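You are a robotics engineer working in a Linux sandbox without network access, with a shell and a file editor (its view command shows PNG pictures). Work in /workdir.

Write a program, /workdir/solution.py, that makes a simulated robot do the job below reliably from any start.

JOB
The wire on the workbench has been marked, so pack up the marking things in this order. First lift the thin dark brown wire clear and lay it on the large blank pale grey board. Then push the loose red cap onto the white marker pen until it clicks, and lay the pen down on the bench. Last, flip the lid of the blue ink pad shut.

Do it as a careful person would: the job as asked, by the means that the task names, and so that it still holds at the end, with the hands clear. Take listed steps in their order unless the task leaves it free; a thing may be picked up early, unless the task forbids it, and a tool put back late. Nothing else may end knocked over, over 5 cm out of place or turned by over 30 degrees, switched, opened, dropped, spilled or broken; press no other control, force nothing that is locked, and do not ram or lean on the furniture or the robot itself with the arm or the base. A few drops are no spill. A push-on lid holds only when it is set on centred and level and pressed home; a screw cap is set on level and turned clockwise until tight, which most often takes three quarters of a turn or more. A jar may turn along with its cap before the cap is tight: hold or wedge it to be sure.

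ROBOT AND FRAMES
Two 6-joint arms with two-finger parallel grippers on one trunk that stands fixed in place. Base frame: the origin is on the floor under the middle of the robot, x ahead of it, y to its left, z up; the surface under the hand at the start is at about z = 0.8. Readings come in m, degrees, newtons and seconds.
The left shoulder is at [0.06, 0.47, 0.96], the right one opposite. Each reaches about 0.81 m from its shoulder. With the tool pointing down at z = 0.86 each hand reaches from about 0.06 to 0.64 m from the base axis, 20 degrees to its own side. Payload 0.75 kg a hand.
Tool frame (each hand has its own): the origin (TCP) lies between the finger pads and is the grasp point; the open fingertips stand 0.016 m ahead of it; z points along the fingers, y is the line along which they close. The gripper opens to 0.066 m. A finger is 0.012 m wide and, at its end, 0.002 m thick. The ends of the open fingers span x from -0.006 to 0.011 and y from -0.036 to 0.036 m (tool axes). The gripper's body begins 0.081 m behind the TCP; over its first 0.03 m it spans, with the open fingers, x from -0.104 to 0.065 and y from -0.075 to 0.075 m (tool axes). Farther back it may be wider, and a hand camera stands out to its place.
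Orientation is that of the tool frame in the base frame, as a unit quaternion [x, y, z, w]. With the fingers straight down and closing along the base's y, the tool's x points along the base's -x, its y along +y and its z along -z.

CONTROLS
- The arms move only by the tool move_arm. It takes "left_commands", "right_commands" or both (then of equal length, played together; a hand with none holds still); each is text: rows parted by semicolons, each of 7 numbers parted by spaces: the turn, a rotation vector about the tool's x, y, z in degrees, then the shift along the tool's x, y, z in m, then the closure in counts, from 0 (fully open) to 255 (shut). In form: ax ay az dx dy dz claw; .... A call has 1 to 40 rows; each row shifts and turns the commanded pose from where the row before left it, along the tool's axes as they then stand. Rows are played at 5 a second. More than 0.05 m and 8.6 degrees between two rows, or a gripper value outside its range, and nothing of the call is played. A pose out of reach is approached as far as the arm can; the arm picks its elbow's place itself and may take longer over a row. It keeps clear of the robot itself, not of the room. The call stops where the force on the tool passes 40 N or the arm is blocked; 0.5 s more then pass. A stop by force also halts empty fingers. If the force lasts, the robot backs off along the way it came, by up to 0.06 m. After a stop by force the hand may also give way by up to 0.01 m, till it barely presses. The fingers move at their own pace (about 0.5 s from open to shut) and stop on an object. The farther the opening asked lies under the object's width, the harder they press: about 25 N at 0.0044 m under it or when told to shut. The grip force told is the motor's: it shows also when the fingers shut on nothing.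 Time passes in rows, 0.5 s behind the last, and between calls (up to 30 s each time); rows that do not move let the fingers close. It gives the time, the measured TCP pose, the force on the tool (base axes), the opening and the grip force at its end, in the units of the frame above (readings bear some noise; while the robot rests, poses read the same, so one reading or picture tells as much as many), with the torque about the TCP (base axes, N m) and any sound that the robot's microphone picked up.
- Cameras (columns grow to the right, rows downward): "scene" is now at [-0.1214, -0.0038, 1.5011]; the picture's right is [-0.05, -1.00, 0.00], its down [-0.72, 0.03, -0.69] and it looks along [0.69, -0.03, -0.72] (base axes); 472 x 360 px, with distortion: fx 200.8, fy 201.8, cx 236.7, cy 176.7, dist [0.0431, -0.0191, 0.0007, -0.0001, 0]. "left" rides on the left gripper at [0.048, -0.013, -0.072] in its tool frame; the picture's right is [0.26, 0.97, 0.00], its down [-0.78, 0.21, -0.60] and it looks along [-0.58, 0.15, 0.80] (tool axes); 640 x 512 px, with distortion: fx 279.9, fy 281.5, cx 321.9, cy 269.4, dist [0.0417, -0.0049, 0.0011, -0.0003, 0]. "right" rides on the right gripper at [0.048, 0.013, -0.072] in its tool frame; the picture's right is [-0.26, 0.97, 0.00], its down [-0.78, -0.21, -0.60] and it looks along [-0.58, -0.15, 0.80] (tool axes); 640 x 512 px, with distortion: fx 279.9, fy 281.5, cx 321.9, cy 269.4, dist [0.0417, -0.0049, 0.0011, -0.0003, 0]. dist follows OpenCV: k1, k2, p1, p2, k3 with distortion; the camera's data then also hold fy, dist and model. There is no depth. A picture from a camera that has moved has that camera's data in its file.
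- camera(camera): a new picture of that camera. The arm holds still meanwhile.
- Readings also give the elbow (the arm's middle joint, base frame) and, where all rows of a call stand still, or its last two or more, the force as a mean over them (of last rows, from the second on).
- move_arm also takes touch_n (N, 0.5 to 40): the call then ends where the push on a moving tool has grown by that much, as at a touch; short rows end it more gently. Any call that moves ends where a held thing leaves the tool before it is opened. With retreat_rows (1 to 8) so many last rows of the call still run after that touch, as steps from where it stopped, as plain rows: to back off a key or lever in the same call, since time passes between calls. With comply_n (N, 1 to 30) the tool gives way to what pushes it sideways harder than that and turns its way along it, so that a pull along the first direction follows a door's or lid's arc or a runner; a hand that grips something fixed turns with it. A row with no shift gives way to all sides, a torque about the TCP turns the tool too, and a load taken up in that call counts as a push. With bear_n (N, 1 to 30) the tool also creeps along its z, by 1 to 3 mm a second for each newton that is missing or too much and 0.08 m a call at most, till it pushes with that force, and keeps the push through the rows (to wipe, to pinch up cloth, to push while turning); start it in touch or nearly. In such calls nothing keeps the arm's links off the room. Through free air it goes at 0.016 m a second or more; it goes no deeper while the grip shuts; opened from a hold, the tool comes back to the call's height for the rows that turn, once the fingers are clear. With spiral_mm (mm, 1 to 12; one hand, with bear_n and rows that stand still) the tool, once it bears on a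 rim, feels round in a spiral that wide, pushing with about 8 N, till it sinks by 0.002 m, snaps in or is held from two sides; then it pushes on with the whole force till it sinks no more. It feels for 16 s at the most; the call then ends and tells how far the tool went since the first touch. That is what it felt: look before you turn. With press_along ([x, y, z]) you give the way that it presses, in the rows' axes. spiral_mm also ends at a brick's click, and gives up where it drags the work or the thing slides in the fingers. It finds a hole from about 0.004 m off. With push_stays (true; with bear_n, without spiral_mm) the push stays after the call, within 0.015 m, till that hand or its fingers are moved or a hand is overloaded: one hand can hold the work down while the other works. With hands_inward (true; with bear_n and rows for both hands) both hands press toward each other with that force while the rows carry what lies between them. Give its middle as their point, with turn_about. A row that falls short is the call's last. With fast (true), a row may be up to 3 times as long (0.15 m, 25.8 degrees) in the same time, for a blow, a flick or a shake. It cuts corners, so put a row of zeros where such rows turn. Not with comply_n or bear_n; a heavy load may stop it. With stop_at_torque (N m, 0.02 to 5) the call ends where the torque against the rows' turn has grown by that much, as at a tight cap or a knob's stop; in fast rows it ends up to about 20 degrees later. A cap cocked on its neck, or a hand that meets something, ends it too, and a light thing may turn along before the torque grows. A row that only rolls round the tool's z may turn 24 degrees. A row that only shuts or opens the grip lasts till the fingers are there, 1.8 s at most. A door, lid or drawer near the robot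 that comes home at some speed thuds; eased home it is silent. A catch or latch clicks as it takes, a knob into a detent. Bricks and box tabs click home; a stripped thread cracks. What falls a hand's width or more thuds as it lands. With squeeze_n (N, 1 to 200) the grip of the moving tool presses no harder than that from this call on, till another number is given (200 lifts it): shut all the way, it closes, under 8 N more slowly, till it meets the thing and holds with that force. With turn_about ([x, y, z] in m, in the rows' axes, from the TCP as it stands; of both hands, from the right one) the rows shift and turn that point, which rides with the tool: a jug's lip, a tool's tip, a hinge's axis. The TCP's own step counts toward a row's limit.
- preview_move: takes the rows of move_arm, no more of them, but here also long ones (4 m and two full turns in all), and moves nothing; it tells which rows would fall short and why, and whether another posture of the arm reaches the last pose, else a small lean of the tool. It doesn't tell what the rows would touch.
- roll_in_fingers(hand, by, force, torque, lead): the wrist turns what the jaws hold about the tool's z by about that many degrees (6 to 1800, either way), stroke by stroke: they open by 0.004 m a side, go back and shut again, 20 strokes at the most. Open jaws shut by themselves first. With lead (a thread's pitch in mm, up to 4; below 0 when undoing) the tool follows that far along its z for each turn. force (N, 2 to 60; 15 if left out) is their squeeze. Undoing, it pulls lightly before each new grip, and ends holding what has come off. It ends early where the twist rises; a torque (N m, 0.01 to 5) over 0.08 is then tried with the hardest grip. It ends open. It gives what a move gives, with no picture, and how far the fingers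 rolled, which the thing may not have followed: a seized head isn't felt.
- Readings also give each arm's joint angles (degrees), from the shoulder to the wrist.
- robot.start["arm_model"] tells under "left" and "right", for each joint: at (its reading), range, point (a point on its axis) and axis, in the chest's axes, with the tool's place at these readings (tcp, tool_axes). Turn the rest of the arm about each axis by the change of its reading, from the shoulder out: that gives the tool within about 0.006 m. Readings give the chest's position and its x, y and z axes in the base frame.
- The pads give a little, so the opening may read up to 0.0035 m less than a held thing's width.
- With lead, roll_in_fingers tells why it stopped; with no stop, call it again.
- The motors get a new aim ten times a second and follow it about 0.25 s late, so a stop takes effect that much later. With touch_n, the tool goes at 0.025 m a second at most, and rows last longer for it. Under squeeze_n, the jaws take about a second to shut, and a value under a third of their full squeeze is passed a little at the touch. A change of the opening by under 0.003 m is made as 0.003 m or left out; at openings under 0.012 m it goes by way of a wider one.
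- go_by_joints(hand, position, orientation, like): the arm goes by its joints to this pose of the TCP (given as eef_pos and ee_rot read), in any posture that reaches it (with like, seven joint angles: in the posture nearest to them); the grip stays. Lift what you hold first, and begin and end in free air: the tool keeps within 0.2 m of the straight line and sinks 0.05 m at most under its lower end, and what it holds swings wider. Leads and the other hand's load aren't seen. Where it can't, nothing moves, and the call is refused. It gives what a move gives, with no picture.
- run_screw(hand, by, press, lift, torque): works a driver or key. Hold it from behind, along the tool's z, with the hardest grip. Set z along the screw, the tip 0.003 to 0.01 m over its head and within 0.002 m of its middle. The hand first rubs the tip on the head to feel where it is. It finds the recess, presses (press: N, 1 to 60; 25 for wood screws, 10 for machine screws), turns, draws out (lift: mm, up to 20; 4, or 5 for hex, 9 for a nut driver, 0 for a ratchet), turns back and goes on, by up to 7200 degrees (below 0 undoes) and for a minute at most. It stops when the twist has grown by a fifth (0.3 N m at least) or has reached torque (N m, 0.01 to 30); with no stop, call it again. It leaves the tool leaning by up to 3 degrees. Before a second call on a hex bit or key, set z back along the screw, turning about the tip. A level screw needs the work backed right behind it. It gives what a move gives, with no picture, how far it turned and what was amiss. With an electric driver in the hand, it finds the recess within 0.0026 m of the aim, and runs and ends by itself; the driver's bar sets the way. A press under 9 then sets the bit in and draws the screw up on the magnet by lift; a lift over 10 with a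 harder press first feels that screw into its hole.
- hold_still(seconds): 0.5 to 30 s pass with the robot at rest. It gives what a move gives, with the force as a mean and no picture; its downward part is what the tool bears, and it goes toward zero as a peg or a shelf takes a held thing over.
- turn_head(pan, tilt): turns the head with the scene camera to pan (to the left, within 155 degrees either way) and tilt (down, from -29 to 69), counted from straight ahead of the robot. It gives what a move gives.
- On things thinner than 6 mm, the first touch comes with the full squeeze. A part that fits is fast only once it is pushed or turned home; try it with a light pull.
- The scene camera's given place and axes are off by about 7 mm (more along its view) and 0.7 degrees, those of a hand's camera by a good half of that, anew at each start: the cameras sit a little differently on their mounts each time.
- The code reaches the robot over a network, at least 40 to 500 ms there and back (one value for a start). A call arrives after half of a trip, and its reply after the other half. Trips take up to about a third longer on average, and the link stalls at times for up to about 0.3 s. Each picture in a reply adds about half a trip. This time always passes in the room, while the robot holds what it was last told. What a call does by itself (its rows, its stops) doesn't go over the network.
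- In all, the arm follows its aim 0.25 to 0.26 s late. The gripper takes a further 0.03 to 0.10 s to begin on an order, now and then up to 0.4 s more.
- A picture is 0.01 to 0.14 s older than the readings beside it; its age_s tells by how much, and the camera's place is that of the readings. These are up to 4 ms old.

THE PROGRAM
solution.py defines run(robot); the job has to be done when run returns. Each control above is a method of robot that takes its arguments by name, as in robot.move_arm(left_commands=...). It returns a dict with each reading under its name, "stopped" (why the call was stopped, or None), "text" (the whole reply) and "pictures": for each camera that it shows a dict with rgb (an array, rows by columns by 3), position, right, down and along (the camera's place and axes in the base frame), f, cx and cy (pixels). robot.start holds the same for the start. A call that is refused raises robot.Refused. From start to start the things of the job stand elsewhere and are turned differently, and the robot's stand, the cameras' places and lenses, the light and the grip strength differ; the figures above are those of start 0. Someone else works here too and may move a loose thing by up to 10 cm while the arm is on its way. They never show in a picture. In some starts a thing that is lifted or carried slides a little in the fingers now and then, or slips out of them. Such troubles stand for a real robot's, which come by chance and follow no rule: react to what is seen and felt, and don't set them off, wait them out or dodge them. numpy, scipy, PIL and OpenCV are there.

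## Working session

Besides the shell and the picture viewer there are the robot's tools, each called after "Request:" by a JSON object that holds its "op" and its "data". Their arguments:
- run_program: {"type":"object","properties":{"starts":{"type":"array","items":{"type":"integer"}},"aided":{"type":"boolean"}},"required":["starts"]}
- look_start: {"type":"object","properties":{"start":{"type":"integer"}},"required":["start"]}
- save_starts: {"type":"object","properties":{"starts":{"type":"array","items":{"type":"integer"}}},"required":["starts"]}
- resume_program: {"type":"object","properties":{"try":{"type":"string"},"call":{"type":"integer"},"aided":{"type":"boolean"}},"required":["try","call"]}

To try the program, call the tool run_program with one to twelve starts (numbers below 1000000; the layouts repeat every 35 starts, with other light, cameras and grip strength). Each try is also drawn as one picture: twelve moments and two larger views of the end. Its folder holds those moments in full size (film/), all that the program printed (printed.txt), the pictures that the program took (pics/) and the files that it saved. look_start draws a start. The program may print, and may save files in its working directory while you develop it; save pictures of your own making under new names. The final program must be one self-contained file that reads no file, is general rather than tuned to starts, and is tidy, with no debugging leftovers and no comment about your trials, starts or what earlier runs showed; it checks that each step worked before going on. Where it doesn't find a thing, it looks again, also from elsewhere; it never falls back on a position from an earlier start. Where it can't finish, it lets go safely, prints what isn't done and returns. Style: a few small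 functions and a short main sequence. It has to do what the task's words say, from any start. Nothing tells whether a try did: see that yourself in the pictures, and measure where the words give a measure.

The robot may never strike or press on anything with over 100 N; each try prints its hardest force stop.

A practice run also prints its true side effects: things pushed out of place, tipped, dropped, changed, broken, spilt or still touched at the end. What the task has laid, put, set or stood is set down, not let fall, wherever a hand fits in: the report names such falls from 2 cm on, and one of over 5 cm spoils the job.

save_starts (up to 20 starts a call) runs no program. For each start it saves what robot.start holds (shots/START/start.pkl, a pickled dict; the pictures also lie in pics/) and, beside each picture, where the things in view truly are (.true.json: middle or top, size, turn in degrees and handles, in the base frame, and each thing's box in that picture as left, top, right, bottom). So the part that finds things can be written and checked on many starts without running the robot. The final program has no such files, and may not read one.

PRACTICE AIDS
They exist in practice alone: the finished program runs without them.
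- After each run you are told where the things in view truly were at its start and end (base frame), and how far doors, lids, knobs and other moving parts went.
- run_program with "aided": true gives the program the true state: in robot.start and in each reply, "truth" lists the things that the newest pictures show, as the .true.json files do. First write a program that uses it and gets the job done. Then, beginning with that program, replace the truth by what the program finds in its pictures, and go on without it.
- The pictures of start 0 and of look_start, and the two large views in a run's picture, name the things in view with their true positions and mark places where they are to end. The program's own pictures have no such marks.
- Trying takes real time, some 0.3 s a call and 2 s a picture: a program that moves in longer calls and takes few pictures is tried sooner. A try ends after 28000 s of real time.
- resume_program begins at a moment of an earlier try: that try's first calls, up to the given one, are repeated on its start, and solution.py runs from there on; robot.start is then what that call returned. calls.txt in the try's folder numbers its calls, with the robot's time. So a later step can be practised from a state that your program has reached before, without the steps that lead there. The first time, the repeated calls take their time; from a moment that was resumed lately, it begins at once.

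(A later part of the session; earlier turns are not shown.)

```bash
cd /workdir; awk '/shut_lid/{f=1} f' runs/031_start270/log.txt | grep -E '\* (find_pad|stroke)' | uniq | head -12 | cut -c1-130; echo; awk '/shut_lid\/grip/{f=1} f' runs/031_start269/log.txt | grep -v '>>' | head -24 | cut -c1-110;  grep '\* stroke' runs/031_start269/log.txt | tail -1
```

```text
    * find_pad 0.7990 0.3606 [p[ 0.434  -0.1542  0.8   ] z[0. 0. 1.]] -74.0000 110 {} {}
    * find_pad 0.8790 0.3606 [p[ 0.434  -0.1542  0.8   ] z[0. 0. 1.]] -74.0000 110 {} {}
    * stroke 0.6498 [p[ 0.5537 -0.1212  0.8437] z[ 0.159  0.134 -0.978]] [  35.   51.    0.   52.    1.   66. -162.]
    * find_pad 0.9390 0.4704 [p[ 0.425  -0.1443  0.8   ] z[0. 0. 1.]] -76.0000 110 {} {}
    * stroke 0.4183 [p[ 0.544  -0.1158  0.8438] z[ 0.117  0.104 -0.988]] [  36.   52.    0.   48.    1.   70. -158.]
    * find_pad 0.8383 0.3900 [p[ 0.4317 -0.1531  0.8   ] z[0. 0. 1.]] -72.0000 110 {} {}
    * stroke 0.7240 [p[ 0.5502 -0.1159  0.8437] z[ 0.158  0.135 -0.978]] [36. 51.  0. 52.  1. 66. 17.]
    * find_pad 0.9436 0.4743 [p[ 0.4221 -0.1427  0.8   ] z[0. 0. 1.]] -76.0000 110 {} {}
    * stroke 0.3784 [p[ 0.5411 -0.1143  0.8438] z[ 0.116  0.105 -0.988]] [  36.   52.    0.   49.    1.   70. -158.]
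    * find_pad 0.9280 0.4582 [p[ 0.4243 -0.1439  0.8   ] z[0. 0. 1.]] -76.0000 110 {} {}
    * stroke 0.4078 [p[ 0.5432 -0.1155  0.8438] z[ 0.117  0.104 -0.988]] [  36.   52.    0.   49.    1.   70. -158.]
    * find_pad 0.8204 0.3880 [p[ 0.4341 -0.1553  0.8   ] z[0. 0. 1.]] -70.0000 110 {} {}

#132 t180.2 attempt/shut_lid/grip  R [ 0.5748 -0.318   0.9402] F[-9. -3.  2.] o0.0000 g26 
#133 t182.1 attempt/shut_lid/go  R [ 0.6922 -0.2522  0.9204] F[-20.  -7.  -2.] o0.0000 g26 
#134 t183.9 attempt/shut_lid/go  R [ 0.6885 -0.2508  0.8494] F[-27.  -9.  -2.] o0.0000 g0 STOP stopped in row 
#135 t185.1 attempt/shut_lid/go  R [ 0.6905 -0.25    0.8316] F[37. 13.  0.] o0.0000 g0 
#136 t186.2 attempt/shut_lid/go  R [ 0.6903 -0.2505  0.8334] F[26. 10. -6.] o0.0000 g0 
#137 t187.3 attempt/shut_lid/go  R [ 0.6892 -0.2512  0.8393] F[-21.  -8.  -1.] o0.0000 g0 STOP stopped in row 
    * tip [-0. 99. 17.] [-2. -1. -3.]
#138 t188.4 attempt/shut_lid/go  R [ 0.6809 -0.2551  0.8241] F[36. 12. -4.] o0.0000 g0 
#139 t189.7 attempt/shut_lid/go  R [ 0.6814 -0.2558  0.84  ] F[20.  8. -6.] o0.0000 g0 
    * tip [-1. 90. 17.] [-2. -0. -3.]
#140 t190.8 attempt/shut_lid/go  R [ 0.6741 -0.2604  0.8477] F[33. 11. -3.] o0.0000 g0 
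    * tip [-1. 82. 25.] [0. 1. 3.]
#141 t192.0 attempt/shut_lid/go  R [ 0.6626 -0.2691  0.8524] F[30. 12. -3.] o0.0000 g0 
    * tip [ 1. 67. 30.] [ 1. -0.  1.]
#142 t193.3 attempt/shut_lid/go  R [ 0.6504 -0.2763  0.8603] F[29. 10. -2.] o0.0000 g0 
    * tip [ 0. 53. 38.] [1. 0. 1.]
#143 t194.6 attempt/shut_lid/go  R [ 0.6381 -0.2828  0.8675] F[26.  8. -2.] o0.0000 g0 
    * tip [-1. 39. 45.] [0. 1. 1.]
#144 t195.8 attempt/shut_lid/go  R [ 0.6241 -0.292   0.8744] F[25.  8. -3.] o0.0000 g0 
    * tip [-0. 22. 52.] [-1. -0.  1.]
#145 t197.2 attempt/shut_lid/go  R [ 0.6127 -0.3009  0.8791] F[24.  8. -2.] o0.0000 g0 
    * tip [ 1.  8. 56.] [ 1. -1.  0.]
#146 t198.5 attempt/shut_lid/go  R [ 0.5983 -0.3081  0.8817] F[22.  7. -3.] o0.0000 g0 
    * tip [-0. -8. 59.] [0. 0. 1.]
    * stroke 2.5799 [p[ 0.6915 -0.2502  0.8426] z[ 0.391  0.112 -0.914]] [ 20.  60.   0.  37.  -2.  60. -12.]
```

```bash
cd /workdir; wc -l src/*.py; cat src/h_lid.py
```

```text
  105 src/a_core.py
  241 src/b_vision.py
  247 src/c_find.py
  173 src/d_hand.py
  145 src/e_take.py
   80 src/f_wire.py
  303 src/g_cap.py
   99 src/h_lid.py
 1393 total


# ---------------------------------------------------------------- the ink pad

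LID_ANGLES = (0, 30, 70, LID_OPEN, 135)
# The stroke, as the place of the fingers' flank behind the hinge and the height of their tips above it.
# It climbs till the lid is past upright, since the lid's edge clings to the fingers and must rise.
RISE = [(0.074, 0.02), (0.064, 0.02), (0.054, 0.022), (0.044, 0.029), (0.034, 0.037), (0.024, 0.044),
        (0.013, 0.051), (0.0, 0.056), (-0.015, 0.058)]
FALL = [(-0.026, 0.05), (-0.036, 0.038), (-0.045, 0.022)]


def stroke(pad, axes):
    """The tool's poses that push the lid over with the flank of the shut fingers, which widen and may lean."""
    _, across, along = pad.pose.R[:, 1] @ axes
    overhang = max(0.15 + along + 0.5 * abs(across), 0)
    tips = [(behind + overhang * (0.07 - up), up) for behind, up in RISE] + FALL
    return [Pose(pad.pose(HINGE + [0, behind, up]) - FINGERTIP * axes[:, 2], axes) for behind, up in tips]


def plan_stroke(hand, pad):
    """The easiest stroke, with the fingers as upright and as square to the lid as the arm allows."""
    options, across = [], heading(bearing(pad.pose.p - SHOULDER[hand.side]) + 90)
    for flip, skew, lean in box([0, 180], [-12, 0, 12], range(0, 45, 3)):
        way = stroke(pad, turn(across, -lean) @ attitude(bearing(-pad.pose.R[:, 1]) + flip + skew))
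        cost = sum(strain(hand.side, way[k]) for k in (0, 4, -1))
        options.append((cost + (lean / 20) ** 2 + (skew / 15) ** 2 + flip / 600, way))
    dbg('stroke', min(options, key=first)[0], min(options, key=first)[1][0], np.round(joints(hand.side, min(options, key=first)[1][0])[0]))
    return min(options, key=first)[1]


def shut_lid(rig):
    """Push the lid over and down. Tells whether it is shut, by its height under the fingers and by sight."""
    def spot(view):
        pad = find_pad(view, rig.pad)
        rig.pad = pad or rig.pad
        return pad and Pose(pad.pose([0, 0.015, 0.1]), plan_stroke(hand, pad)[0].R)

    hand = rig.right
    home_in(hand, spot, "ink pad")
    way = plan_stroke(hand, rig.pad)
    hand.grip(0)
    hand.go(way[0].moved(0.08 * UP), tries=2, within=0.004)
    hand.go(way[0].moved(0.02 * UP), pace=0.012)
    for pose in way:
        hand.go(pose, pace=0.007, tries=3, within=0.005)
        dbg('tip', 1000 * (rig.pad.pose.inverse()(hand.pose(FINGERTIP * UP)) - HINGE).round(3), 1000 * (hand.pose.p - pose.p).round(3))
    touch_down(hand, (3, 5, 8))
    height = hand.pose(FINGERTIP * UP)[2] - BENCH
    hand.go(hand.pose.moved(0.03 * UP), pace=0.005)
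    hand.go(hand.pose.moved(0.12 * UP))
    hand.grip(JAWS)
    view = hand.look()
    rig.pad = find_pad(view, rig.pad, LID_ANGLES) or rig.pad
    dbg('lid height', height, pad_patch(view)[1])
    return abs(height - PAD_TOP) < 0.008 and pad_patch(view)[1] < 0.2


# ---------------------------------------------------------------- the job

STEPS = [(move_wire, "laying the wire on the board"), (pack_pen, "capping the pen and laying it down"),
         (shut_lid, "shutting the ink pad")]


def attempt(step, rig):
    """Do the step, and again if it didn't work or something slipped."""
    for _ in range(6):
        try:
            if step(rig):
                return
        except (Slipped, ValueError, rig.robot.Refused) as trouble:
            print(f"Trying again: {trouble}.")
    raise Failed("it didn't work in six tries")


def withdraw(hand):
    """Set down whatever the hand still holds, and draw it back."""
    if hand.load:
        place = CLEARING + [0, 0.2 * SHOULDER[hand.side][1], FINGERTIP + CAP_HALF]
        put_down(hand, Pose(place, attitude(bearing(place - SHOULDER[hand.side]))))
    park(hand)


def run(robot):
    rig, todo = Rig(robot), list(STEPS)
    rig.call("turn_head", pan=0, tilt=48)
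    park(rig.left)
    for hand in rig.right, rig.left:
        calibrate(hand)
        park(hand)
    try:
        while todo:
            attempt(todo[0][0], rig)
            todo.pop(0)
    except Failed as reason:
        print(f"Stopped: {reason}. Not done: " + "; ".join(text for _, text in todo) + ".")
    for hand in rig.left, rig.right:
        with suppress(Slipped, robot.Refused):
            withdraw(hand)
```

```bash
cd /workdir; cat src/a_core.py src/d_hand.py src/e_take.py
```

```text
"""Pack up the marking things: wire onto the board, cap onto the pen, ink pad shut."""
from collections import namedtuple
from contextlib import suppress

import cv2
import numpy as np
from scipy import ndimage
from scipy.optimize import least_squares
from scipy.spatial.transform import Rotation

UP = np.array([0.0, 0.0, 1.0])
BENCH = 0.8
SHOULDER = {"left": np.array([0.06, 0.47, 0.96]), "right": np.array([0.06, -0.47, 0.96])}
UPPER_ARM, FOREARM, WRIST = 0.306, 0.3, 0.2
FINGERTIP, JAWS = 0.016, 0.066


class Failed(Exception):
    """A step can't be finished."""


class Slipped(Exception):
    """A held thing has left the fingers."""

    def __init__(self, name):
        super().__init__(f"the {name} is not in the fingers")


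# ---------------------------------------------------------------- geometry

class Pose(namedtuple("Pose", "p R")):
    """A place p and the axes R (as columns) of a tool or a thing."""

    def __call__(self, points):
        return np.asarray(points) @ self.R.T + self.p

    def __mul__(self, other):
        return Pose(self(other.p), self.R @ other.R)

    def inverse(self):
        return Pose(-self.R.T @ self.p, self.R.T)

    def moved(self, shift):
        return Pose(self.p + shift, self.R)

    @property
    def z(self):
        return self.R[:, 2]


IDENTITY = Pose(np.zeros(3), np.eye(3))


def first(option):
    return option[0]


def norm(v):
    return np.linalg.norm(v, axis=-1)


def unit(v):
    return np.asarray(v, float) / np.expand_dims(norm(v) + 1e-12, -1)


def heading(degrees):
    return np.array([np.cos(np.radians(degrees)), np.sin(np.radians(degrees)), 0.0])


def bearing(v):
    return np.degrees(np.arctan2(v[1], v[0]))


def angle(a, b):
    return np.degrees(np.arccos(np.clip(unit(a) @ unit(b), -1, 1)))


def twist(a, b, axis):
    """The angle from a to b round the axis."""
    return np.degrees(np.arctan2(np.cross(a, b) @ axis, a @ b - (a @ axis) * (b @ axis)))


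def turn(axis, degrees):
    return Rotation.from_rotvec(unit(axis) * np.radians(degrees)).as_matrix()


def swing(a, b):
    """The least rotation that takes direction a to direction b."""
    return turn(np.cross(a, b) + [1e-9, 0, 0], angle(a, b))


def attitude(head, lean=0.0):
    """Tool axes: fingers down, camera looking toward head, fingers leaning that way by lean."""
    ahead = heading(head)
    across = np.cross(UP, ahead)
    return turn(across, -lean) @ np.column_stack([-ahead, across, -UP])


def box(xs, ys, zs):
    return np.array([(x, y, z) for x in xs for y in ys for z in zs], float)


def lathe(*profile):
    """Corner points of a convex turned part, from (place along z, radius) pairs."""
    return np.array([r * heading(a) + z * UP for z, r in profile for a in range(0, 360, 9)])


# ---------------------------------------------------------------- the arms

HIGH, EMPTY = 0.96, 0.0012


def joints(side, pose):
    """The arm's joint angles for a tool pose, and how far its wrist is from the shoulder."""
    wrist = pose.p - WRIST * pose.z - SHOULDER[side]
    reach, yaw = norm(wrist), bearing(wrist)
    across = heading(yaw + 90)
    bend = np.arccos(min((UPPER_ARM ** 2 + reach ** 2 - FOREARM ** 2) / (2 * UPPER_ARM * reach), 1))
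    upper = np.cos(bend) * unit(wrist) + np.sin(bend) * np.cross(unit(wrist), across)
    forearm = unit(wrist - UPPER_ARM * upper)
    hinge = unit(np.cross(forearm, pose.z))
    shoulder = twist(UP, upper, across) - 11.3
    sign = 1 if side == "right" else -1
    return [sign * yaw, shoulder, 0.0, twist(UP, forearm, across) - shoulder, sign * twist(across, hinge, forearm),
            angle(forearm, pose.z), sign * twist(hinge, pose.R[:, 1], pose.z)], reach


def strain(side, pose):
    """How near the arm comes to its limits: 0 at ease, about 1 at a limit."""
    (_, shoulder, _, _, roll, pitch, spin), reach = joints(side, pose)
    over = [(reach - 0.56) / 0.035, (0.24 - reach) / 0.06, (shoulder - 58) / 10, (abs(roll) - 90) / 40,
            (35 - pitch) / 20, (pitch - 112) / 12, (abs(spin) - 155) / 17]
    return np.sum(np.maximum(over, 0) ** 2)


def hull(opening):
    """The gripper as boxes in the tool frame: their least and greatest corners."""
    half = opening / 2
    return np.array([[(-0.006, -half - 0.01, -0.004), (0.012, half + 0.01, FINGERTIP)],
                     [(-0.012, -half - 0.028, -0.04), (0.02, half + 0.028, -0.004)],
                     [(-0.025, -half - 0.045, -0.081), (0.03, half + 0.045, -0.04)],
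                     [(-0.104, -0.04, -0.14), (0.07, 0.04, -0.075)],
                     [(-0.035, -0.075, -0.14), (0.04, 0.075, -0.081)]])


def skin(opening):
    return np.vstack([box(*np.linspace(low, high, 3).T) for low, high in hull(opening)])


def clearance(pose, opening, points):
    """How far the points stay from the gripper in that pose."""
    local = pose.inverse()(points)[:, None]
    low, high = hull(opening).transpose(1, 0, 2)
    beyond = np.maximum(low - local, local - high)
    return np.min(norm(np.maximum(beyond, 0)) + np.minimum(beyond.max(-1), 0), initial=1.0)


class Hand:
    """One arm with its gripper and its camera."""

    def __init__(self, rig, side):
        self.rig, self.side, self.claw = rig, side, 0
        self.mount, self.sureness = None, 0.3
        self.load, self.held = None, IDENTITY

    @property
    def pose(self):
        state = self.rig.state
        return Pose(np.array(state[self.side + "_eef_pos"]), Rotation.from_quat(state[self.side + "_ee_rot"]).as_matrix())

    @property
    def opening(self):
        return self.rig.state[self.side + "_opening"]

    def play(self, steps, **options):
        """Play rows, each a turn and a shift in the tool's axes. Tells whether all of them ran."""
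        for start in range(0, len(steps), 40):
            rows = [" ".join(f"{x:.5f}" for x in step) + f" {self.claw}" for step in steps[start:start + 40]]
            if self.rig.call("move_arm", **{self.side + "_commands": "; ".join(rows)}, **options)["stopped"]:
                return False
        return True

    def follow(self, way, pace=0.025, **options):
        """Go in straight lines through these poses, by at most pace metres a row."""
        here, steps = self.pose, []
        for there in way:
            spin = Rotation.from_matrix(here.R.T @ there.R).as_rotvec()
            count = int(max(norm(there.p - here.p) / pace, np.degrees(norm(spin)) / 7)) + 1
            for left in range(count, 0, -1):
                shift = here.inverse()(there.p) / left
                steps.append(np.r_[np.degrees(spin) / count, shift])
                here = here * Pose(shift, Rotation.from_rotvec(spin / count).as_matrix())
        return self.play(steps, **options)

    def go(self, pose, pace=0.025, tries=1, within=0.0015):
        """Go to the pose; further tries make up for what the soft joints leave undone."""
        for _ in range(tries):
            if not self.follow([pose], pace):
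                return False
            if norm(self.pose.p - pose.p) < within:
                break
        return True

    def rise(self, z):
        """Draw the hand back and up, at least to that height."""
        if self.pose.p[2] < z - 0.01:
            self.go(self.pose.moved((z - self.pose.p[2]) * (UP - self.pose.z * [0.7, 0.7, 0])))

    def travel(self, pose):
        """Go to a pose that may lie far off, high over the things on the bench."""
        if norm(pose.p - self.pose.p) > 0.05 or norm(pose.R - self.pose.R).max() > 0.35:
            self.rise(HIGH)
            over = pose.moved(max(HIGH - pose.p[2], 0) * UP)
            try:
                self.rig.call("go_by_joints", hand=self.side, position=over.p.tolist(),
                              orientation=Rotation.from_matrix(over.R).as_quat().tolist(),
                              like=[float(a) for a in joints(self.side, over)[0]])
            except self.rig.robot.Refused:
                self.go(over)
        if norm(pose.p - self.pose.p) > 0.015 or norm(pose.R - self.pose.R).max() > 0.08:
            self.go(pose)

    def press(self, direction, force, rows=6):
        """Creep along the direction till the tool pushes with that force."""
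        return self.play(np.zeros((rows, 6)), bear_n=force, press_along=(self.pose.R.T @ direction).tolist())

    def grip(self, opening):
        self.claw = int(round(255 * (1 - np.clip(opening / JAWS, 0, 1))))
        self.play(np.zeros((1, 6)))

    def take(self, name):
        self.grip(0)
        if self.opening < EMPTY:
            raise Slipped(name)
        self.load = name

    def let_go(self, opening):
        self.load = None
        self.grip(opening)

    def look(self):
        """A view from the hand. The open fingertips in it tell how the camera sits on its mount."""
        view = View(self.rig.picture(self.side))
        self.mount = self.mount or self.pose.inverse() * view.pose
        view.pose = self.pose * self.mount
        if self.opening > JAWS - 0.001 and self.sureness < 0.5:
            motion, (share,) = fit([(view, TIPS, self.pose)], self.pose, (0.004, 0.4), (24, 20, 12, 6, 3, 2))
            dbg('mount', self.side, share, self.pose.inverse() * motion * self.pose)
            if share > self.sureness:
                view.pose = motion.inverse() * view.pose
                self.mount, self.sureness = self.pose.inverse() * view.pose, share
        return view


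class Rig:
    """The robot, with its latest readings."""

    def __init__(self, robot):
        self.robot, self.state, self.heard = robot, dict(robot.start), ""
        self.left, self.right = Hand(self, "left"), Hand(self, "right")
        self.pad, self.pen_place, self.skew, self.capped = None, None, IDENTITY, False

    @property
    def obstacles(self):
        return pad_points(self.pad) if self.pad else np.zeros((0, 3))

    def call(self, control, **arguments):
        reply = getattr(self.robot, control)(**arguments)
        self.state.update(reply)
        self.heard += "".join(line for line in reply["text"].splitlines() if "heard" in line)
        for hand in self.left, self.right:
            if hand.load and hand.opening < EMPTY:
                lost, hand.load = hand.load, None
                raise Slipped(lost)
        return reply

    def picture(self, camera):
        return self.call("camera", camera=camera)["pictures"][camera]


# ---------------------------------------------------------------- looking for things and taking them

PARK = {"left": Pose(np.array([0.28, 0.5, 1.02]), attitude(0)), "right": Pose(np.array([0.28, -0.5, 1.02]), attitude(0))}
FAR, NEAR = 0.12, 0.04
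TO_PAD = Pose(np.array([0.002, 0.0, 0.002]), np.eye(3))


def cramp(gap, least):
    return np.maximum(1 - gap / least, 0) ** 2


def hardship(side, pose, opening, obstacles):
    """The cost of a tool pose: strain, and nearness of the gripper to the bench and the obstacles."""
    body = pose(skin(opening)[54:])[:, 2].min() - BENCH
    return strain(side, pose) + cramp(body, 0.02) + cramp(clearance(pose, opening, obstacles), 0.015)


def easiest(hand, point, head, opening, lean=0, play=12):
    """Cost and pose of the easiest grasp at the point, with the tool facing about that way and leaning about so."""
    options, obstacles = [], hand.rig.obstacles
    for skew, tilt, _ in box(range(-45, 46, 15), range(-35, 55, 5), [0]):
        if abs(skew) < 1.5 * play:
            pose = Pose(point, attitude(head + skew, tilt)) * TO_PAD.inverse()
            cost = hardship(hand.side, pose, opening, obstacles)
            options.append((cost + ((tilt - lean) / 50) ** 2 + (skew / play) ** 2, pose))
    return min(options, key=first)


def above(pose, height):
    return pose.moved(pose.z * height / pose.z[2])


def park(hand):
    hand.travel(PARK[hand.side])


def calibrate(hand):
    """Hold the open fingers over bare bench till the camera has seen them well."""
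    side = np.sign(SHOULDER[hand.side][1])
    for x, y in (0.33, 0.2), (0.36, 0.1), (0.3, 0.3):
        if hand.sureness < 0.5:
            hand.travel(Pose(np.array([x, side * y, 0.97]), attitude(-side * 25)))
            hand.look()


def overview(rig):
    for hand in rig.left, rig.right:
        if not hand.load:
            park(hand)
    view = View(rig.picture("scene"))
    rig.pad = find_pad(view, rig.pad) or rig.pad
    return view


def look_round(hand, spot):
    """What spot finds in a view from the hand at one of several places."""
    for x, y in (0.3, 0.0), (0.3, 0.2), (0.3, -0.2), (0.25, 0.35), (0.25, -0.35):
        pose = Pose(np.array([x, y, 1.0]), attitude(0))
        if strain(hand.side, pose) < 3:
            hand.travel(pose)
            found = spot(hand.look())
            if found is not None:
                return found
    return None


def search(hand, spot, name, head_first=True):
    """What spot finds in a view from the head or from the hand."""
    looks = [lambda: spot(overview(hand.rig)), lambda: look_round(hand, spot)]
    for look in looks if head_first else looks[::-1]:
        found = look()
        if found is not None:
            return found
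    raise Failed(f"the {name} is not to be seen within reach")


def home_in(hand, spot, name):
    """Bring the open hand just over the grasp that spot finds, looking again on the way."""
    def in_reach(view):
        found = spot(view)
        return found if found is not None and strain(hand.side, found) < 8 else None

    hand.grip(JAWS)
    grasp, height, misses = search(hand, in_reach, name), FAR, 0
    for _ in range(12):
        if height == FAR:
            hand.travel(above(grasp, FAR).moved(0.025 * grasp.R[:, 0]))
        else:
            hand.go(above(grasp, NEAR), tries=2, within=0.004)
        seen = in_reach(hand.look())
        dbg('home_in', name, height, grasp, seen)
        if seen is None:
            if height == FAR:
                grasp, misses = search(hand, in_reach, name, head_first=misses % 2 == 0), misses + 1
            height = FAR
            continue
        off = norm(seen.p - grasp.p) + 0.001 * angle(seen.R[:, 1], grasp.R[:, 1])
        if height == NEAR and off < 0.025:
            return seen
        grasp, height = seen, NEAR if off < 0.06 else FAR
    raise Failed(f"the hand doesn't get to the {name}")


def touch_down(hand, forces=(2, 4)):
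    """Lower the tool till it sinks no more under each of these forces, then take the load off."""
    for force in forces:
        for _ in range(6):
            before = hand.pose.p[2]
            if not hand.press(-UP, force) or before - hand.pose.p[2] < 0.002:
                break
    hand.go(hand.pose.moved(0.002 * UP))


def pick_up(hand, grasp, opening, name):
    """Come down on a low thing till the fingertips rest on the bench, and grip it."""
    hand.grip(opening)
    hand.go(above(grasp, 0.008), pace=0.012, tries=2)
    touch_down(hand)
    hand.take(name)


def sidestep(rig, points):
    """A short level shift that takes these points clear of the ink pad, whose lid may overhang them."""
    shifts = box(np.arange(-0.02, 0.065, 0.01), np.arange(-0.06, 0.065, 0.01), [0])
    return min(shifts, key=lambda shift: 4 * cramp(pad_gap(rig.pad, points + shift), 0.04) + (norm(shift) / 0.06) ** 2)


def lift(hand, points, height):
    """Lift the thing that lies along these points."""
    start, aside = hand.pose, sidestep(hand.rig, points)
    hand.follow([start.moved(shift) for shift in (0.012 * UP, 0.016 * UP + aside, height * UP + aside)], pace=0.012)


def put_down(hand, place, aside=0.0):
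    """Carry what the hand holds to where the tool is to stand, coming down that far aside, set it down and draw back."""
    hand.travel(place.moved(0.1 * UP + aside))
    for shift in aside, 0.0:
        hand.go(place.moved(0.015 * UP + shift), pace=0.012, tries=2, within=0.004)
    touch_down(hand)
    hand.let_go(0.024)
    hand.grip(0.04)
    hand.go(hand.pose.moved(0.09 * UP), pace=0.012)
    hand.grip(JAWS)
```

```bash
cd /workdir; cat dev/t_plan.py; cat src/f_wire.py src/g_cap.py
```

```text
import json,glob,numpy as np,time,types
from main import *
seen={}
for f in sorted(glob.glob('/workdir/shots/*/pics/*scene.true.json')):
    s=int(f.split('/')[3])%35
    T={t['name']:t for t in [v for v in json.load(open(f)).values() if isinstance(v,list) and v and isinstance(v[0],dict)][0]}
    if s in seen or 'ink pad' not in T or 'marker pen' not in T: continue
    pad=Pad(Pose(np.array(T['ink pad']['centre'])*[1,1,0]+BENCH*UP,turn(UP,T['ink pad']['yaw'])),110)
    pen=Pose(np.array(T['marker pen']['centre']),swing(UP,heading(180)))
    rig=types.SimpleNamespace(pad=pad,pen_place=pen,obstacles=pad_points(pad))
    hand=types.SimpleNamespace(side='right',rig=rig,held=Pose(np.array([.003,0,.007]),swing(UP,np.array([-1.,0,0]))))
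    way=plan_stroke(hand,pad); p,t=plan_resting(hand)
    tip=way[0](FINGERTIP*UP)
    seen[s]='lean %2.0f over %3.0f strain %.1f spin %4.0f | pen %s %3.0f gap %3.0f aside %s lift %s tip-pen %3.0f'%(angle(way[0].z,-UP),np.degrees(pad.pose.R[:,1]@way[0].z),max(strain('right',w) for w in way),joints('right',way[0])[0][6],
        np.int32(np.round(1000*(p.p-pen.p)[:2])),bearing(-p.z),1000*pad_gap(pad,p(PEN_LINE)),np.int32(np.round(100*sidestep(rig,p(PEN_LINE))[:2])),np.int32(np.round(100*sidestep(rig,pen(PEN_LINE))[:2])),1000*norm((p(PEN_LINE)-tip)[:,:2]).min())
for s in sorted(seen): print(s,seen[s])


# ---------------------------------------------------------------- the wire

def pinch(hand, wire):
    """The best grasp across the wire: near its middle, where it is straight, and below the hand once that is near."""
    options, is_near = [], hand.pose.p[2] < BENCH + 0.08
    for point in wire[np.unique(np.round(wire / 0.012), axis=0, return_index=True)[1]]:
        piece = wire[norm(wire - point) < 0.02]
        if len(piece) > 4:
            sizes, along = spread(piece)
            point = wire[norm(wire - point) < 0.007].mean(0)
            outward = bearing(along * (along @ (point - SHOULDER[hand.side])))
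            cost, pose = easiest(hand, point * [1, 1, 0] + (BENCH + FINGERTIP) * UP, outward, 0.035, play=5)
            cost += (norm(point - wire.mean(0)) / 0.04) ** 2 + (sizes[1] / 0.006) ** 2
            options.append((cost + is_near * (norm(hand.pose.inverse()(point)[:2]) / 0.02) ** 2, pose))
    return min(options, key=first)[1]


def take_wire(hand):
    """Take the wire and lift it clear.

    Gives the tool's pose and the wire's points as it was taken, and how far from there it seemed to be from afar.
    """
    def spot(view):
        nonlocal wire, from_afar
        if wire is None:
            wire = from_afar = find_wire(view)
        else:
            wire = track_wire(view, wire)
        dbg('wire', None if wire is None else wire.mean(0), '@brown wire')
        return None if wire is None else pinch(hand, wire)

    wire = from_afar = None
    pick_up(hand, home_in(hand, spot, "wire"), 0.035, "wire")
    taken = hand.pose
    lift(hand, wire, 0.13)
    return taken, wire, (from_afar - wire[:len(from_afar)]).mean(0)


def plan_laying(hand, taken, wire, board):
    """The tool's pose that has the wire in the middle of the board, even if it has rolled over in the fingers."""
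    wire = np.vstack([wire, taken(taken.inverse()(wire) * [1, -1, 1])])
    middle = np.r_[cv2.minEnclosingCircle(np.float32(1000 * wire[:, :2]))[0], 1000 * BENCH] / 1000
    head, lean = bearing(taken.R[:, 1]) - 90, twist(taken.z, -UP, taken.R[:, 1])
    options = []
    for degrees in range(-90, 91, 10):
        move = Pose(board.p, turn(UP, degrees)) * IDENTITY.moved(-middle)
        cost, pose = easiest(hand, move(taken(TO_PAD.p)), head + degrees, 0.035, lean, play=5)
        options.append((cost + 3 * cramp(margin(board, move(wire)).min(), 0.06) + (degrees / 150) ** 2, pose))
    dbg('laying', head, lean, *min(options, key=first))
    return min(options, key=first)[1]


def wire_margin(view):
    """How far the wire keeps inside the board's edges, if the view shows both."""
    board = find_board(view)
    wire = find_wire(view, board) if board else None
    dbg('laid', None if wire is None else margin(board, wire).min(), '@brown wire')
    return None if wire is None else margin(board, wire).min()


def move_wire(rig):
    """Lay the wire on the board. Tells whether it lies there."""
    hand = rig.left
    board = search(hand, find_board, "board")
    taken, wire, error = take_wire(hand)
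    for _ in range(3):
        place = plan_laying(hand, taken, wire, board.moved(-0.7 * error.clip(-0.025, 0.025)))
        hand.go(place.moved(0.12 * UP))
        before, board = board, find_board(View(rig.picture("scene"))) or board
        dbg('board', before, board, '@blank backing board')
        if norm(board.p - before.p) < 0.02:
            break
    hand.go(place.moved(0.012 * UP), pace=0.012, tries=2, within=0.005)
    touch_down(hand)
    hand.let_go(0.012)
    hand.grip(0.035)
    hand.go(hand.pose.moved(0.06 * UP), pace=0.012)
    return search(hand, wire_margin, "wire") > 0.008


# ---------------------------------------------------------------- the cap and the pen

WAITING = {"left": Pose(np.array([0.42, 0.12, 0.89]), attitude(-45, 15)),
           "right": Pose(np.array([0.33, -0.28, 0.96]), attitude(180))}
CLEARING = np.array([0.36, -0.03, BENCH])
PEN_LINE = box([0], [0], np.linspace(-0.061, 0.074, 12))
WIDE, NARROW = 0.036, 0.009


def rolled(pose):
    """The pose at all its turns round its own z."""
    return [pose * Pose(np.zeros(3), turn(UP, degrees)) for degrees in range(0, 360, 15)]


def plan_setting_up(hand, held):
    """The tool's pose that stands the cap on its mouth or, if it can't, lays it so that it can be taken slantwise."""
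    options = []
    for place in CLEARING + box([0], [0, 0.05, 0.1], [0]):
        inward = bearing(SHOULDER[hand.side] - place)
        rests = [(2, Pose(place + CAP_RADIUS * UP, swing(UP, heading(inward + d)))) for d in (-55, 55)]
        for detour, rest in [(0, Pose(place + CAP_HALF * UP, np.eye(3)))] + rests:
            for tool in (pose * held.inverse() for pose in rolled(rest)):
                cost = hardship(hand.side, tool, 0.04, hand.rig.obstacles) + 20 * tool.R[2, 1] ** 2
                options.append((cost + detour + 5 * place[1], tool))
    dbg('set_up', held, *min(options, key=first), np.round(joints(hand.side, min(options, key=first)[1])[0]))
    return min(options, key=first)[1]


def take_cap(hand):
    """Take the standing cap near its closed end and note how it lies in the fingers."""
    def spot(view):
        nonlocal cap
        cap = find_cap(view)
        if cap is None:
            return None
        if stands(cap):
            return easiest(hand, cap(0.006 * UP), bearing(cap.p - SHOULDER[hand.side]), 0.04, lean=15, play=200)[1]
        return easiest(hand, cap(0.013 * UP) * [1, 1, 0] + (BENCH + FINGERTIP) * UP, bearing(-cap.z), 0.04, lean=60)[1]

    cap = None
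    for _ in range(5):
        grasp = home_in(hand, spot, "cap")
        if stands(cap):
            hand.go(grasp, pace=0.012, tries=4, within=0.001)
            hand.take("cap")
            hand.held = hand.pose.inverse() * cap
            hand.go(hand.pose.moved(0.06 * UP))
            return
        pick_up(hand, grasp, 0.04, "cap")
        middle = hand.pose(TO_PAD.p) * [1, 1, 0] + (BENCH + CAP_RADIUS) * UP - 0.013 * cap.z
        put_down(hand, plan_setting_up(hand, hand.pose.inverse() * Pose(middle, cap.R)))
    raise Failed("the cap doesn't stay standing")


def take_pen(hand, thing):
    """Take the pen by its middle, nib ahead, and note how it lies in the fingers."""
    def spot(view):
        nonlocal pen
        pen = find_pen(view, thing, pen.z if pen else heading(180))
        if pen is None:
            return None
        dbg('pen', pen, '@marker pen')
        return easiest(hand, pen.p * [1, 1, 0] + (BENCH + FINGERTIP) * UP, bearing(pen.z), 0.04)[1]

    pen = None
    pick_up(hand, home_in(hand, spot, "pen"), 0.04, "pen")
    hand.held = Pose(np.array([0.003, 0, 0.007]), hand.pose.R.T @ pen.R)
    hand.rig.pen_place = hand.rig.pen_place or pen
    lift(hand, pen(PEN_LINE), 0.1)


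def feel(hand, thing):
    """Look how the held thing lies in the fingers now; it may have slid or swung."""
    view = hand.look()
    held = Pose(hand.held.p * [1, 0, 1], swing(hand.held.z, hand.held.z * [1, 0, 1]) @ hand.held.R)
    score, pose = best_fit(view, thing, [hand.pose * held], slack=(0.005, 5.0))
    if score < 0.75:
        guesses = [held.moved(slide * held.z + [x, 0, z]) for slide in (-0.016, -0.008, 0, 0.008, 0.016)
                   for x, z in ((0, 0), (0.005, 0), (-0.005, 0), (0, 0.005), (0, -0.005))]
        guesses += [Pose(np.zeros(3), turn([0, 1, 0], degrees)) * held for degrees in (-45, -30, -15, 15, 30, 45)]
        score, pose = best_fit(view, thing, [hand.pose * guess for guess in guesses], slack=(0.005, 5.0))
    dbg('feel', hand.side, score, hand.held, hand.pose.inverse() * pose)
    hand.held = hand.pose.inverse() * pose


def follow_slide(hand, thing, view):
    """Note a small slide of the held thing, in a view that may be too poor to find it afresh."""
    steps = np.arange(-0.012, 0.0121, 0.0005)
    pose, shifts = hand.pose * hand.held, box(steps, [0], steps) @ hand.pose.R.T
    score = evidence(view, thing, pose, shifts, 2) - 0.25 * np.tanh(norm(shifts) / 0.003)
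    pose = pose.moved(shifts[score.argmax()])
    motion, _ = fit([(view, thing, pose)], hand.pose, ([0.001, 0.0003, 0.001], [0.3, 1.0, 0.3]), (3, 2, 2))
    dbg('slide', hand.side, score.max(), (1000 * hand.pose.R.T @ shifts[score.argmax()]).round(1), hand.pose.inverse() * motion * pose)
    hand.held = hand.pose.inverse() * motion * pose


def guess_skew(views, cap, pen, skew, span):
    """The skew, within span of the given one, at which most edges in the two views suit pen and cap."""
    for half, count, reach, doubt in (span, 27 if span == WIDE else 13, 3, 0.2), (0.003, 9, 2, 0.0):
        shifts = box(*[np.linspace(-half, half, count)] * 3)
        score = (evidence(views[0], HELD_PEN, skew * pen, shifts, reach)
                 + evidence(views[1], CAP, skew.inverse() * cap, -shifts @ skew.R, reach))
        skew = skew.moved(shifts[np.argmax(score - doubt * (norm(shifts) / half) ** 2)])
    return skew


def sight(rig, span):
    """Learn the skew between the arms' readings from how each hand's camera sees what the other hand holds.

    span is how far off the skew may be. Tells whether the things were seen.
    """
    def fitted(skew):
        views[1].pose = skew * right.pose * right.mount
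        motion, shares = fit([(views[0], HELD_PEN, skew * pen), (views[1], CAP, cap)], skew * pen.moved(PEN_NIB * pen.z),
                             (span / 3, 3.0), (10, 10, 8) * (span == WIDE) + (6, 4, 3, 3, 2, 2))
        dbg('fitted', np.round(shares, 2))
        return sum(shares), motion * skew

    left, right = rig.left, rig.right
    views = [left.look(), right.look()]
    if gauge(rig)[2] > 0.016:
        follow_slide(left, CAP, views[0])
        follow_slide(right, PEN, views[1])
    cap, pen = left.pose * left.held, right.pose * right.held
    views[0].hidden, views[1].hidden = views[0].silhouette(CAP, cap), views[1].silhouette(PEN, pen)
    share, skew = max(map(fitted, [rig.skew, guess_skew(views, cap, pen, rig.skew, span)]), key=first)
    dbg('expect', gauge_text(rig))
    if share > 0.55:
        rig.skew = skew
    dbg('sight', share, gauge_text(rig), keep_views(rig, views, skew))
    return share > 0.55


def plan_meeting(rig):
    """Easy, low poses of the right and the left tool at which the cap sits on the pen."""
    def costs(hand, seat):
        for tool in (pose * hand.held.inverse() for pose in rolled(seat)):
            if strain(hand.side, tool) < 1:
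                yield hardship(hand.side, tool, 0.018, obstacles) + joints(hand.side, tool)[1], tool

    options, obstacles = [], rig.obstacles
    for place in box([0.38, 0.43], [-0.03, 0.03], [0.93, 0.97]):
        for axis in [turn(heading(d), tilt) @ UP for d in range(120, 241, 30) for tilt in (10, 30)]:
            pen = Pose(place, swing(UP, axis))
            rights = sorted(costs(rig.right, pen), key=first)[:2]
            lefts = list(costs(rig.left, pen * SEATED)) if rights else []
            options += [(a + b + 0.5 * (right.R[:, 1] @ left.R[:, 1]) ** 2 + place @ [-1, 0, 2], right, left)
                        for a, right in rights for b, left in lefts]
    for cost, right, left in sorted(options, key=first):
        if min(clearance(right, 0.018, left(skin(0.018))), clearance(left, 0.018, right(skin(0.018)))) > 0.01:
            dbg('meeting', cost, right, left, np.round(joints('right', right)[0]), np.round(joints('left', left)[0]))
            return right, left
    raise Failed("the hands can't bring cap and pen together")


def gauge(rig):
    """By the readings: the pen, the way from the cap's mouth to the pen's axis, and the gap from nib to mouth."""
    pen = rig.skew * rig.right.pose * rig.right.held
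    mouth = pen.inverse()((rig.left.pose * rig.left.held)(-CAP_HALF * UP))
    return pen, -pen.R[:, :2] @ mouth[:2], mouth[2] - PEN_NIB


def swung(hand, shift):
    """The tool's pose when its wrist alone moves the held thing sideways by that much."""
    wrist, thing = hand.pose(-WRIST * UP), (hand.pose * hand.held)(-CAP_HALF * UP)
    R = swing(thing - wrist, thing + shift - wrist)
    return Pose(wrist + R @ (hand.pose.p - wrist), R @ hand.pose.R)


def steer(rig, goal):
    """Close the gap to that goal. The shoulder has much play, so the wrist alone keeps the cap in line."""
    for _ in range(8):
        pen, aside, gap = gauge(rig)
        dbg('steer', gauge_text(rig))
        if norm(aside) < 0.0008 and gap < goal + 0.002:
            break
        ahead = np.clip(gap - goal - 0.001, 0, 0.007) * (norm(aside) < 0.003 or gap > 0.012)
        rig.left.go(swung(rig.left, 0.7 * aside).moved(-ahead * pen.z))


def line_up(rig):
    """Bring the cap's mouth right over the nib, by sight. Tells whether it is there."""
    hand, span = rig.left, WIDE
    for _ in range(12):
        if not sight(rig, span):
            return False
        (pen, aside, gap), cap = gauge(rig), hand.pose * hand.held
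        span = WIDE if norm(aside) > 0.008 or gap > 0.04 else NARROW
        if norm(aside) > 0.005 or angle(cap.z, pen.z) > 4 or gap > 0.035:
            goal = Pose(pen((PEN_NIB + CAP_HALF) * UP), swing(cap.z, pen.z) @ cap.R) * hand.held.inverse()
            hand.follow([hand.pose.moved(max(0.035 - gap, 0) * pen.z),
                         goal.moved(0.05 * pen.z), goal.moved(0.024 * pen.z)], pace=0.012)
        elif gap > 0.012 or gap > 0.002 and norm(aside) > 0.0025:
            steer(rig, 0.008)
        elif gap > 0.002 or norm(aside) > 0.002:
            steer(rig, -0.003)
        else:
            return True
    return False


def slide_on(rig):
    """Slide the cap on from the nib. Tells whether it has passed the rim of the pen's neck."""
    steer(rig, -0.004)
    for _ in range(4):
        pen, aside, gap = gauge(rig)
        dbg('slide_on', gauge_text(rig))
        if gap < -0.012:
            return True
        rig.left.go(swung(rig.left, 0.7 * aside).moved(-0.005 * pen.z), pace=0.003)
    return gauge(rig)[2] < -0.012


def push_home(rig):
    """Push the cap along the pen, harder and harder. Tells whether it has clicked."""
    for force in 8, 12, 16, 20:
        rig.left.press(-gauge(rig)[0].z, force, 8)
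        dbg('push', force, round(1000 * gauge(rig)[2], 1), rig.heard)
        if "snap" in rig.heard or "click" in rig.heard:
            return True
    return False


def bring_together(rig):
    """Take cap and pen, as far as they aren't in hand, and hold the cap before the nib."""
    left, right = rig.left, rig.right
    for hand in left, right:
        if hand.load:
            hand.travel(WAITING[hand.side])
    if not left.load:
        take_cap(left)
        left.go(Pose(WAITING["left"].p, left.pose.R))
    if not right.load:
        take_pen(right, PEN)
    feel(left, CAP)
    feel(right, PEN)
    pen_tool, cap_tool = plan_meeting(rig)
    axis, rig.skew = (pen_tool * right.held).z, IDENTITY
    left.rise(HIGH + 0.02)
    right.travel(pen_tool.moved(0.03 * UP))
    right.go(pen_tool)
    left.travel(cap_tool.moved(0.1 * axis))
    left.go(cap_tool.moved(0.065 * axis))


def cap_pen(rig):
    """Push the cap onto the pen. Tells whether it has clicked."""
    bring_together(rig)
    rig.heard = ""
    for _ in range(5):
        lined_up = line_up(rig)
        clicked = lined_up and slide_on(rig) and push_home(rig)
        if clicked:
            rig.left.let_go(0.045)
        rig.left.go(rig.left.pose.moved(0.06 * gauge(rig)[0].z), pace=0.008)
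        if clicked or not lined_up:
            break
    return clicked


def plan_resting(hand):
    """The capped pen's pose about where it lay, off the bench's edge and the ink pad, and the tool's pose for that."""
    options, start, obstacles = [], hand.rig.pen_place, hand.rig.obstacles
    for x, y, degrees in box(np.arange(-0.005, 0.03, 0.005), np.arange(-0.03, 0.035, 0.005), [-15, 0, 15]):
        if np.hypot(x, y) < 0.031:
            axis = heading(bearing(start.z) + degrees)
            pen = Pose(np.r_[start.p[:2] + [x, y], BENCH + PEN_RADIUS], swing(UP, axis))
            axes = swing(attitude(bearing(axis)) @ hand.held.z, axis) @ attitude(bearing(axis))
            tool = Pose(pen.p - axes @ hand.held.p, axes)
            cost = 4 * cramp(pad_gap(hand.rig.pad, pen(PEN_LINE)), 0.04) + cramp(clearance(tool, 0.04, obstacles), 0.015)
            options.append((cost + (x / 0.03 - 0.9) ** 2 + (y / 0.03) ** 2 + (degrees / 25) ** 2, pen, tool))
    return min(options, key=first)[1:]


def lay_pen(rig):
    """Lay the capped pen down. Tells whether it lies where it should, with the cap still on."""
    def spot(view):
        return find_pen(view, CAPPED_PEN, pen.z)

    hand = rig.right
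    if not hand.load:
        take_pen(hand, CAPPED_PEN)
    overview(rig)
    feel(hand, CAPPED_PEN)
    pen, tool = plan_resting(hand)
    dbg('resting', pen, tool, sidestep(rig, pen(PEN_LINE)))
    put_down(hand, tool, sidestep(rig, pen(PEN_LINE)))
    view = hand.look()
    lying = spot(view)
    if lying and is_close(view, lying):
        rig.capped = is_capped(view, lying)
    else:
        lying = search(hand, spot, "pen")
    dbg('laid pen', pen, lying, rig.capped, '@marker pen')
    return rig.capped and norm((lying.p - rig.pen_place.p)[:2]) < 0.045


def pack_pen(rig):
    """Cap the pen and lay it down. Tells whether both are done."""
    rig.capped = rig.capped or cap_pen(rig)
    return rig.capped and lay_pen(rig)
```

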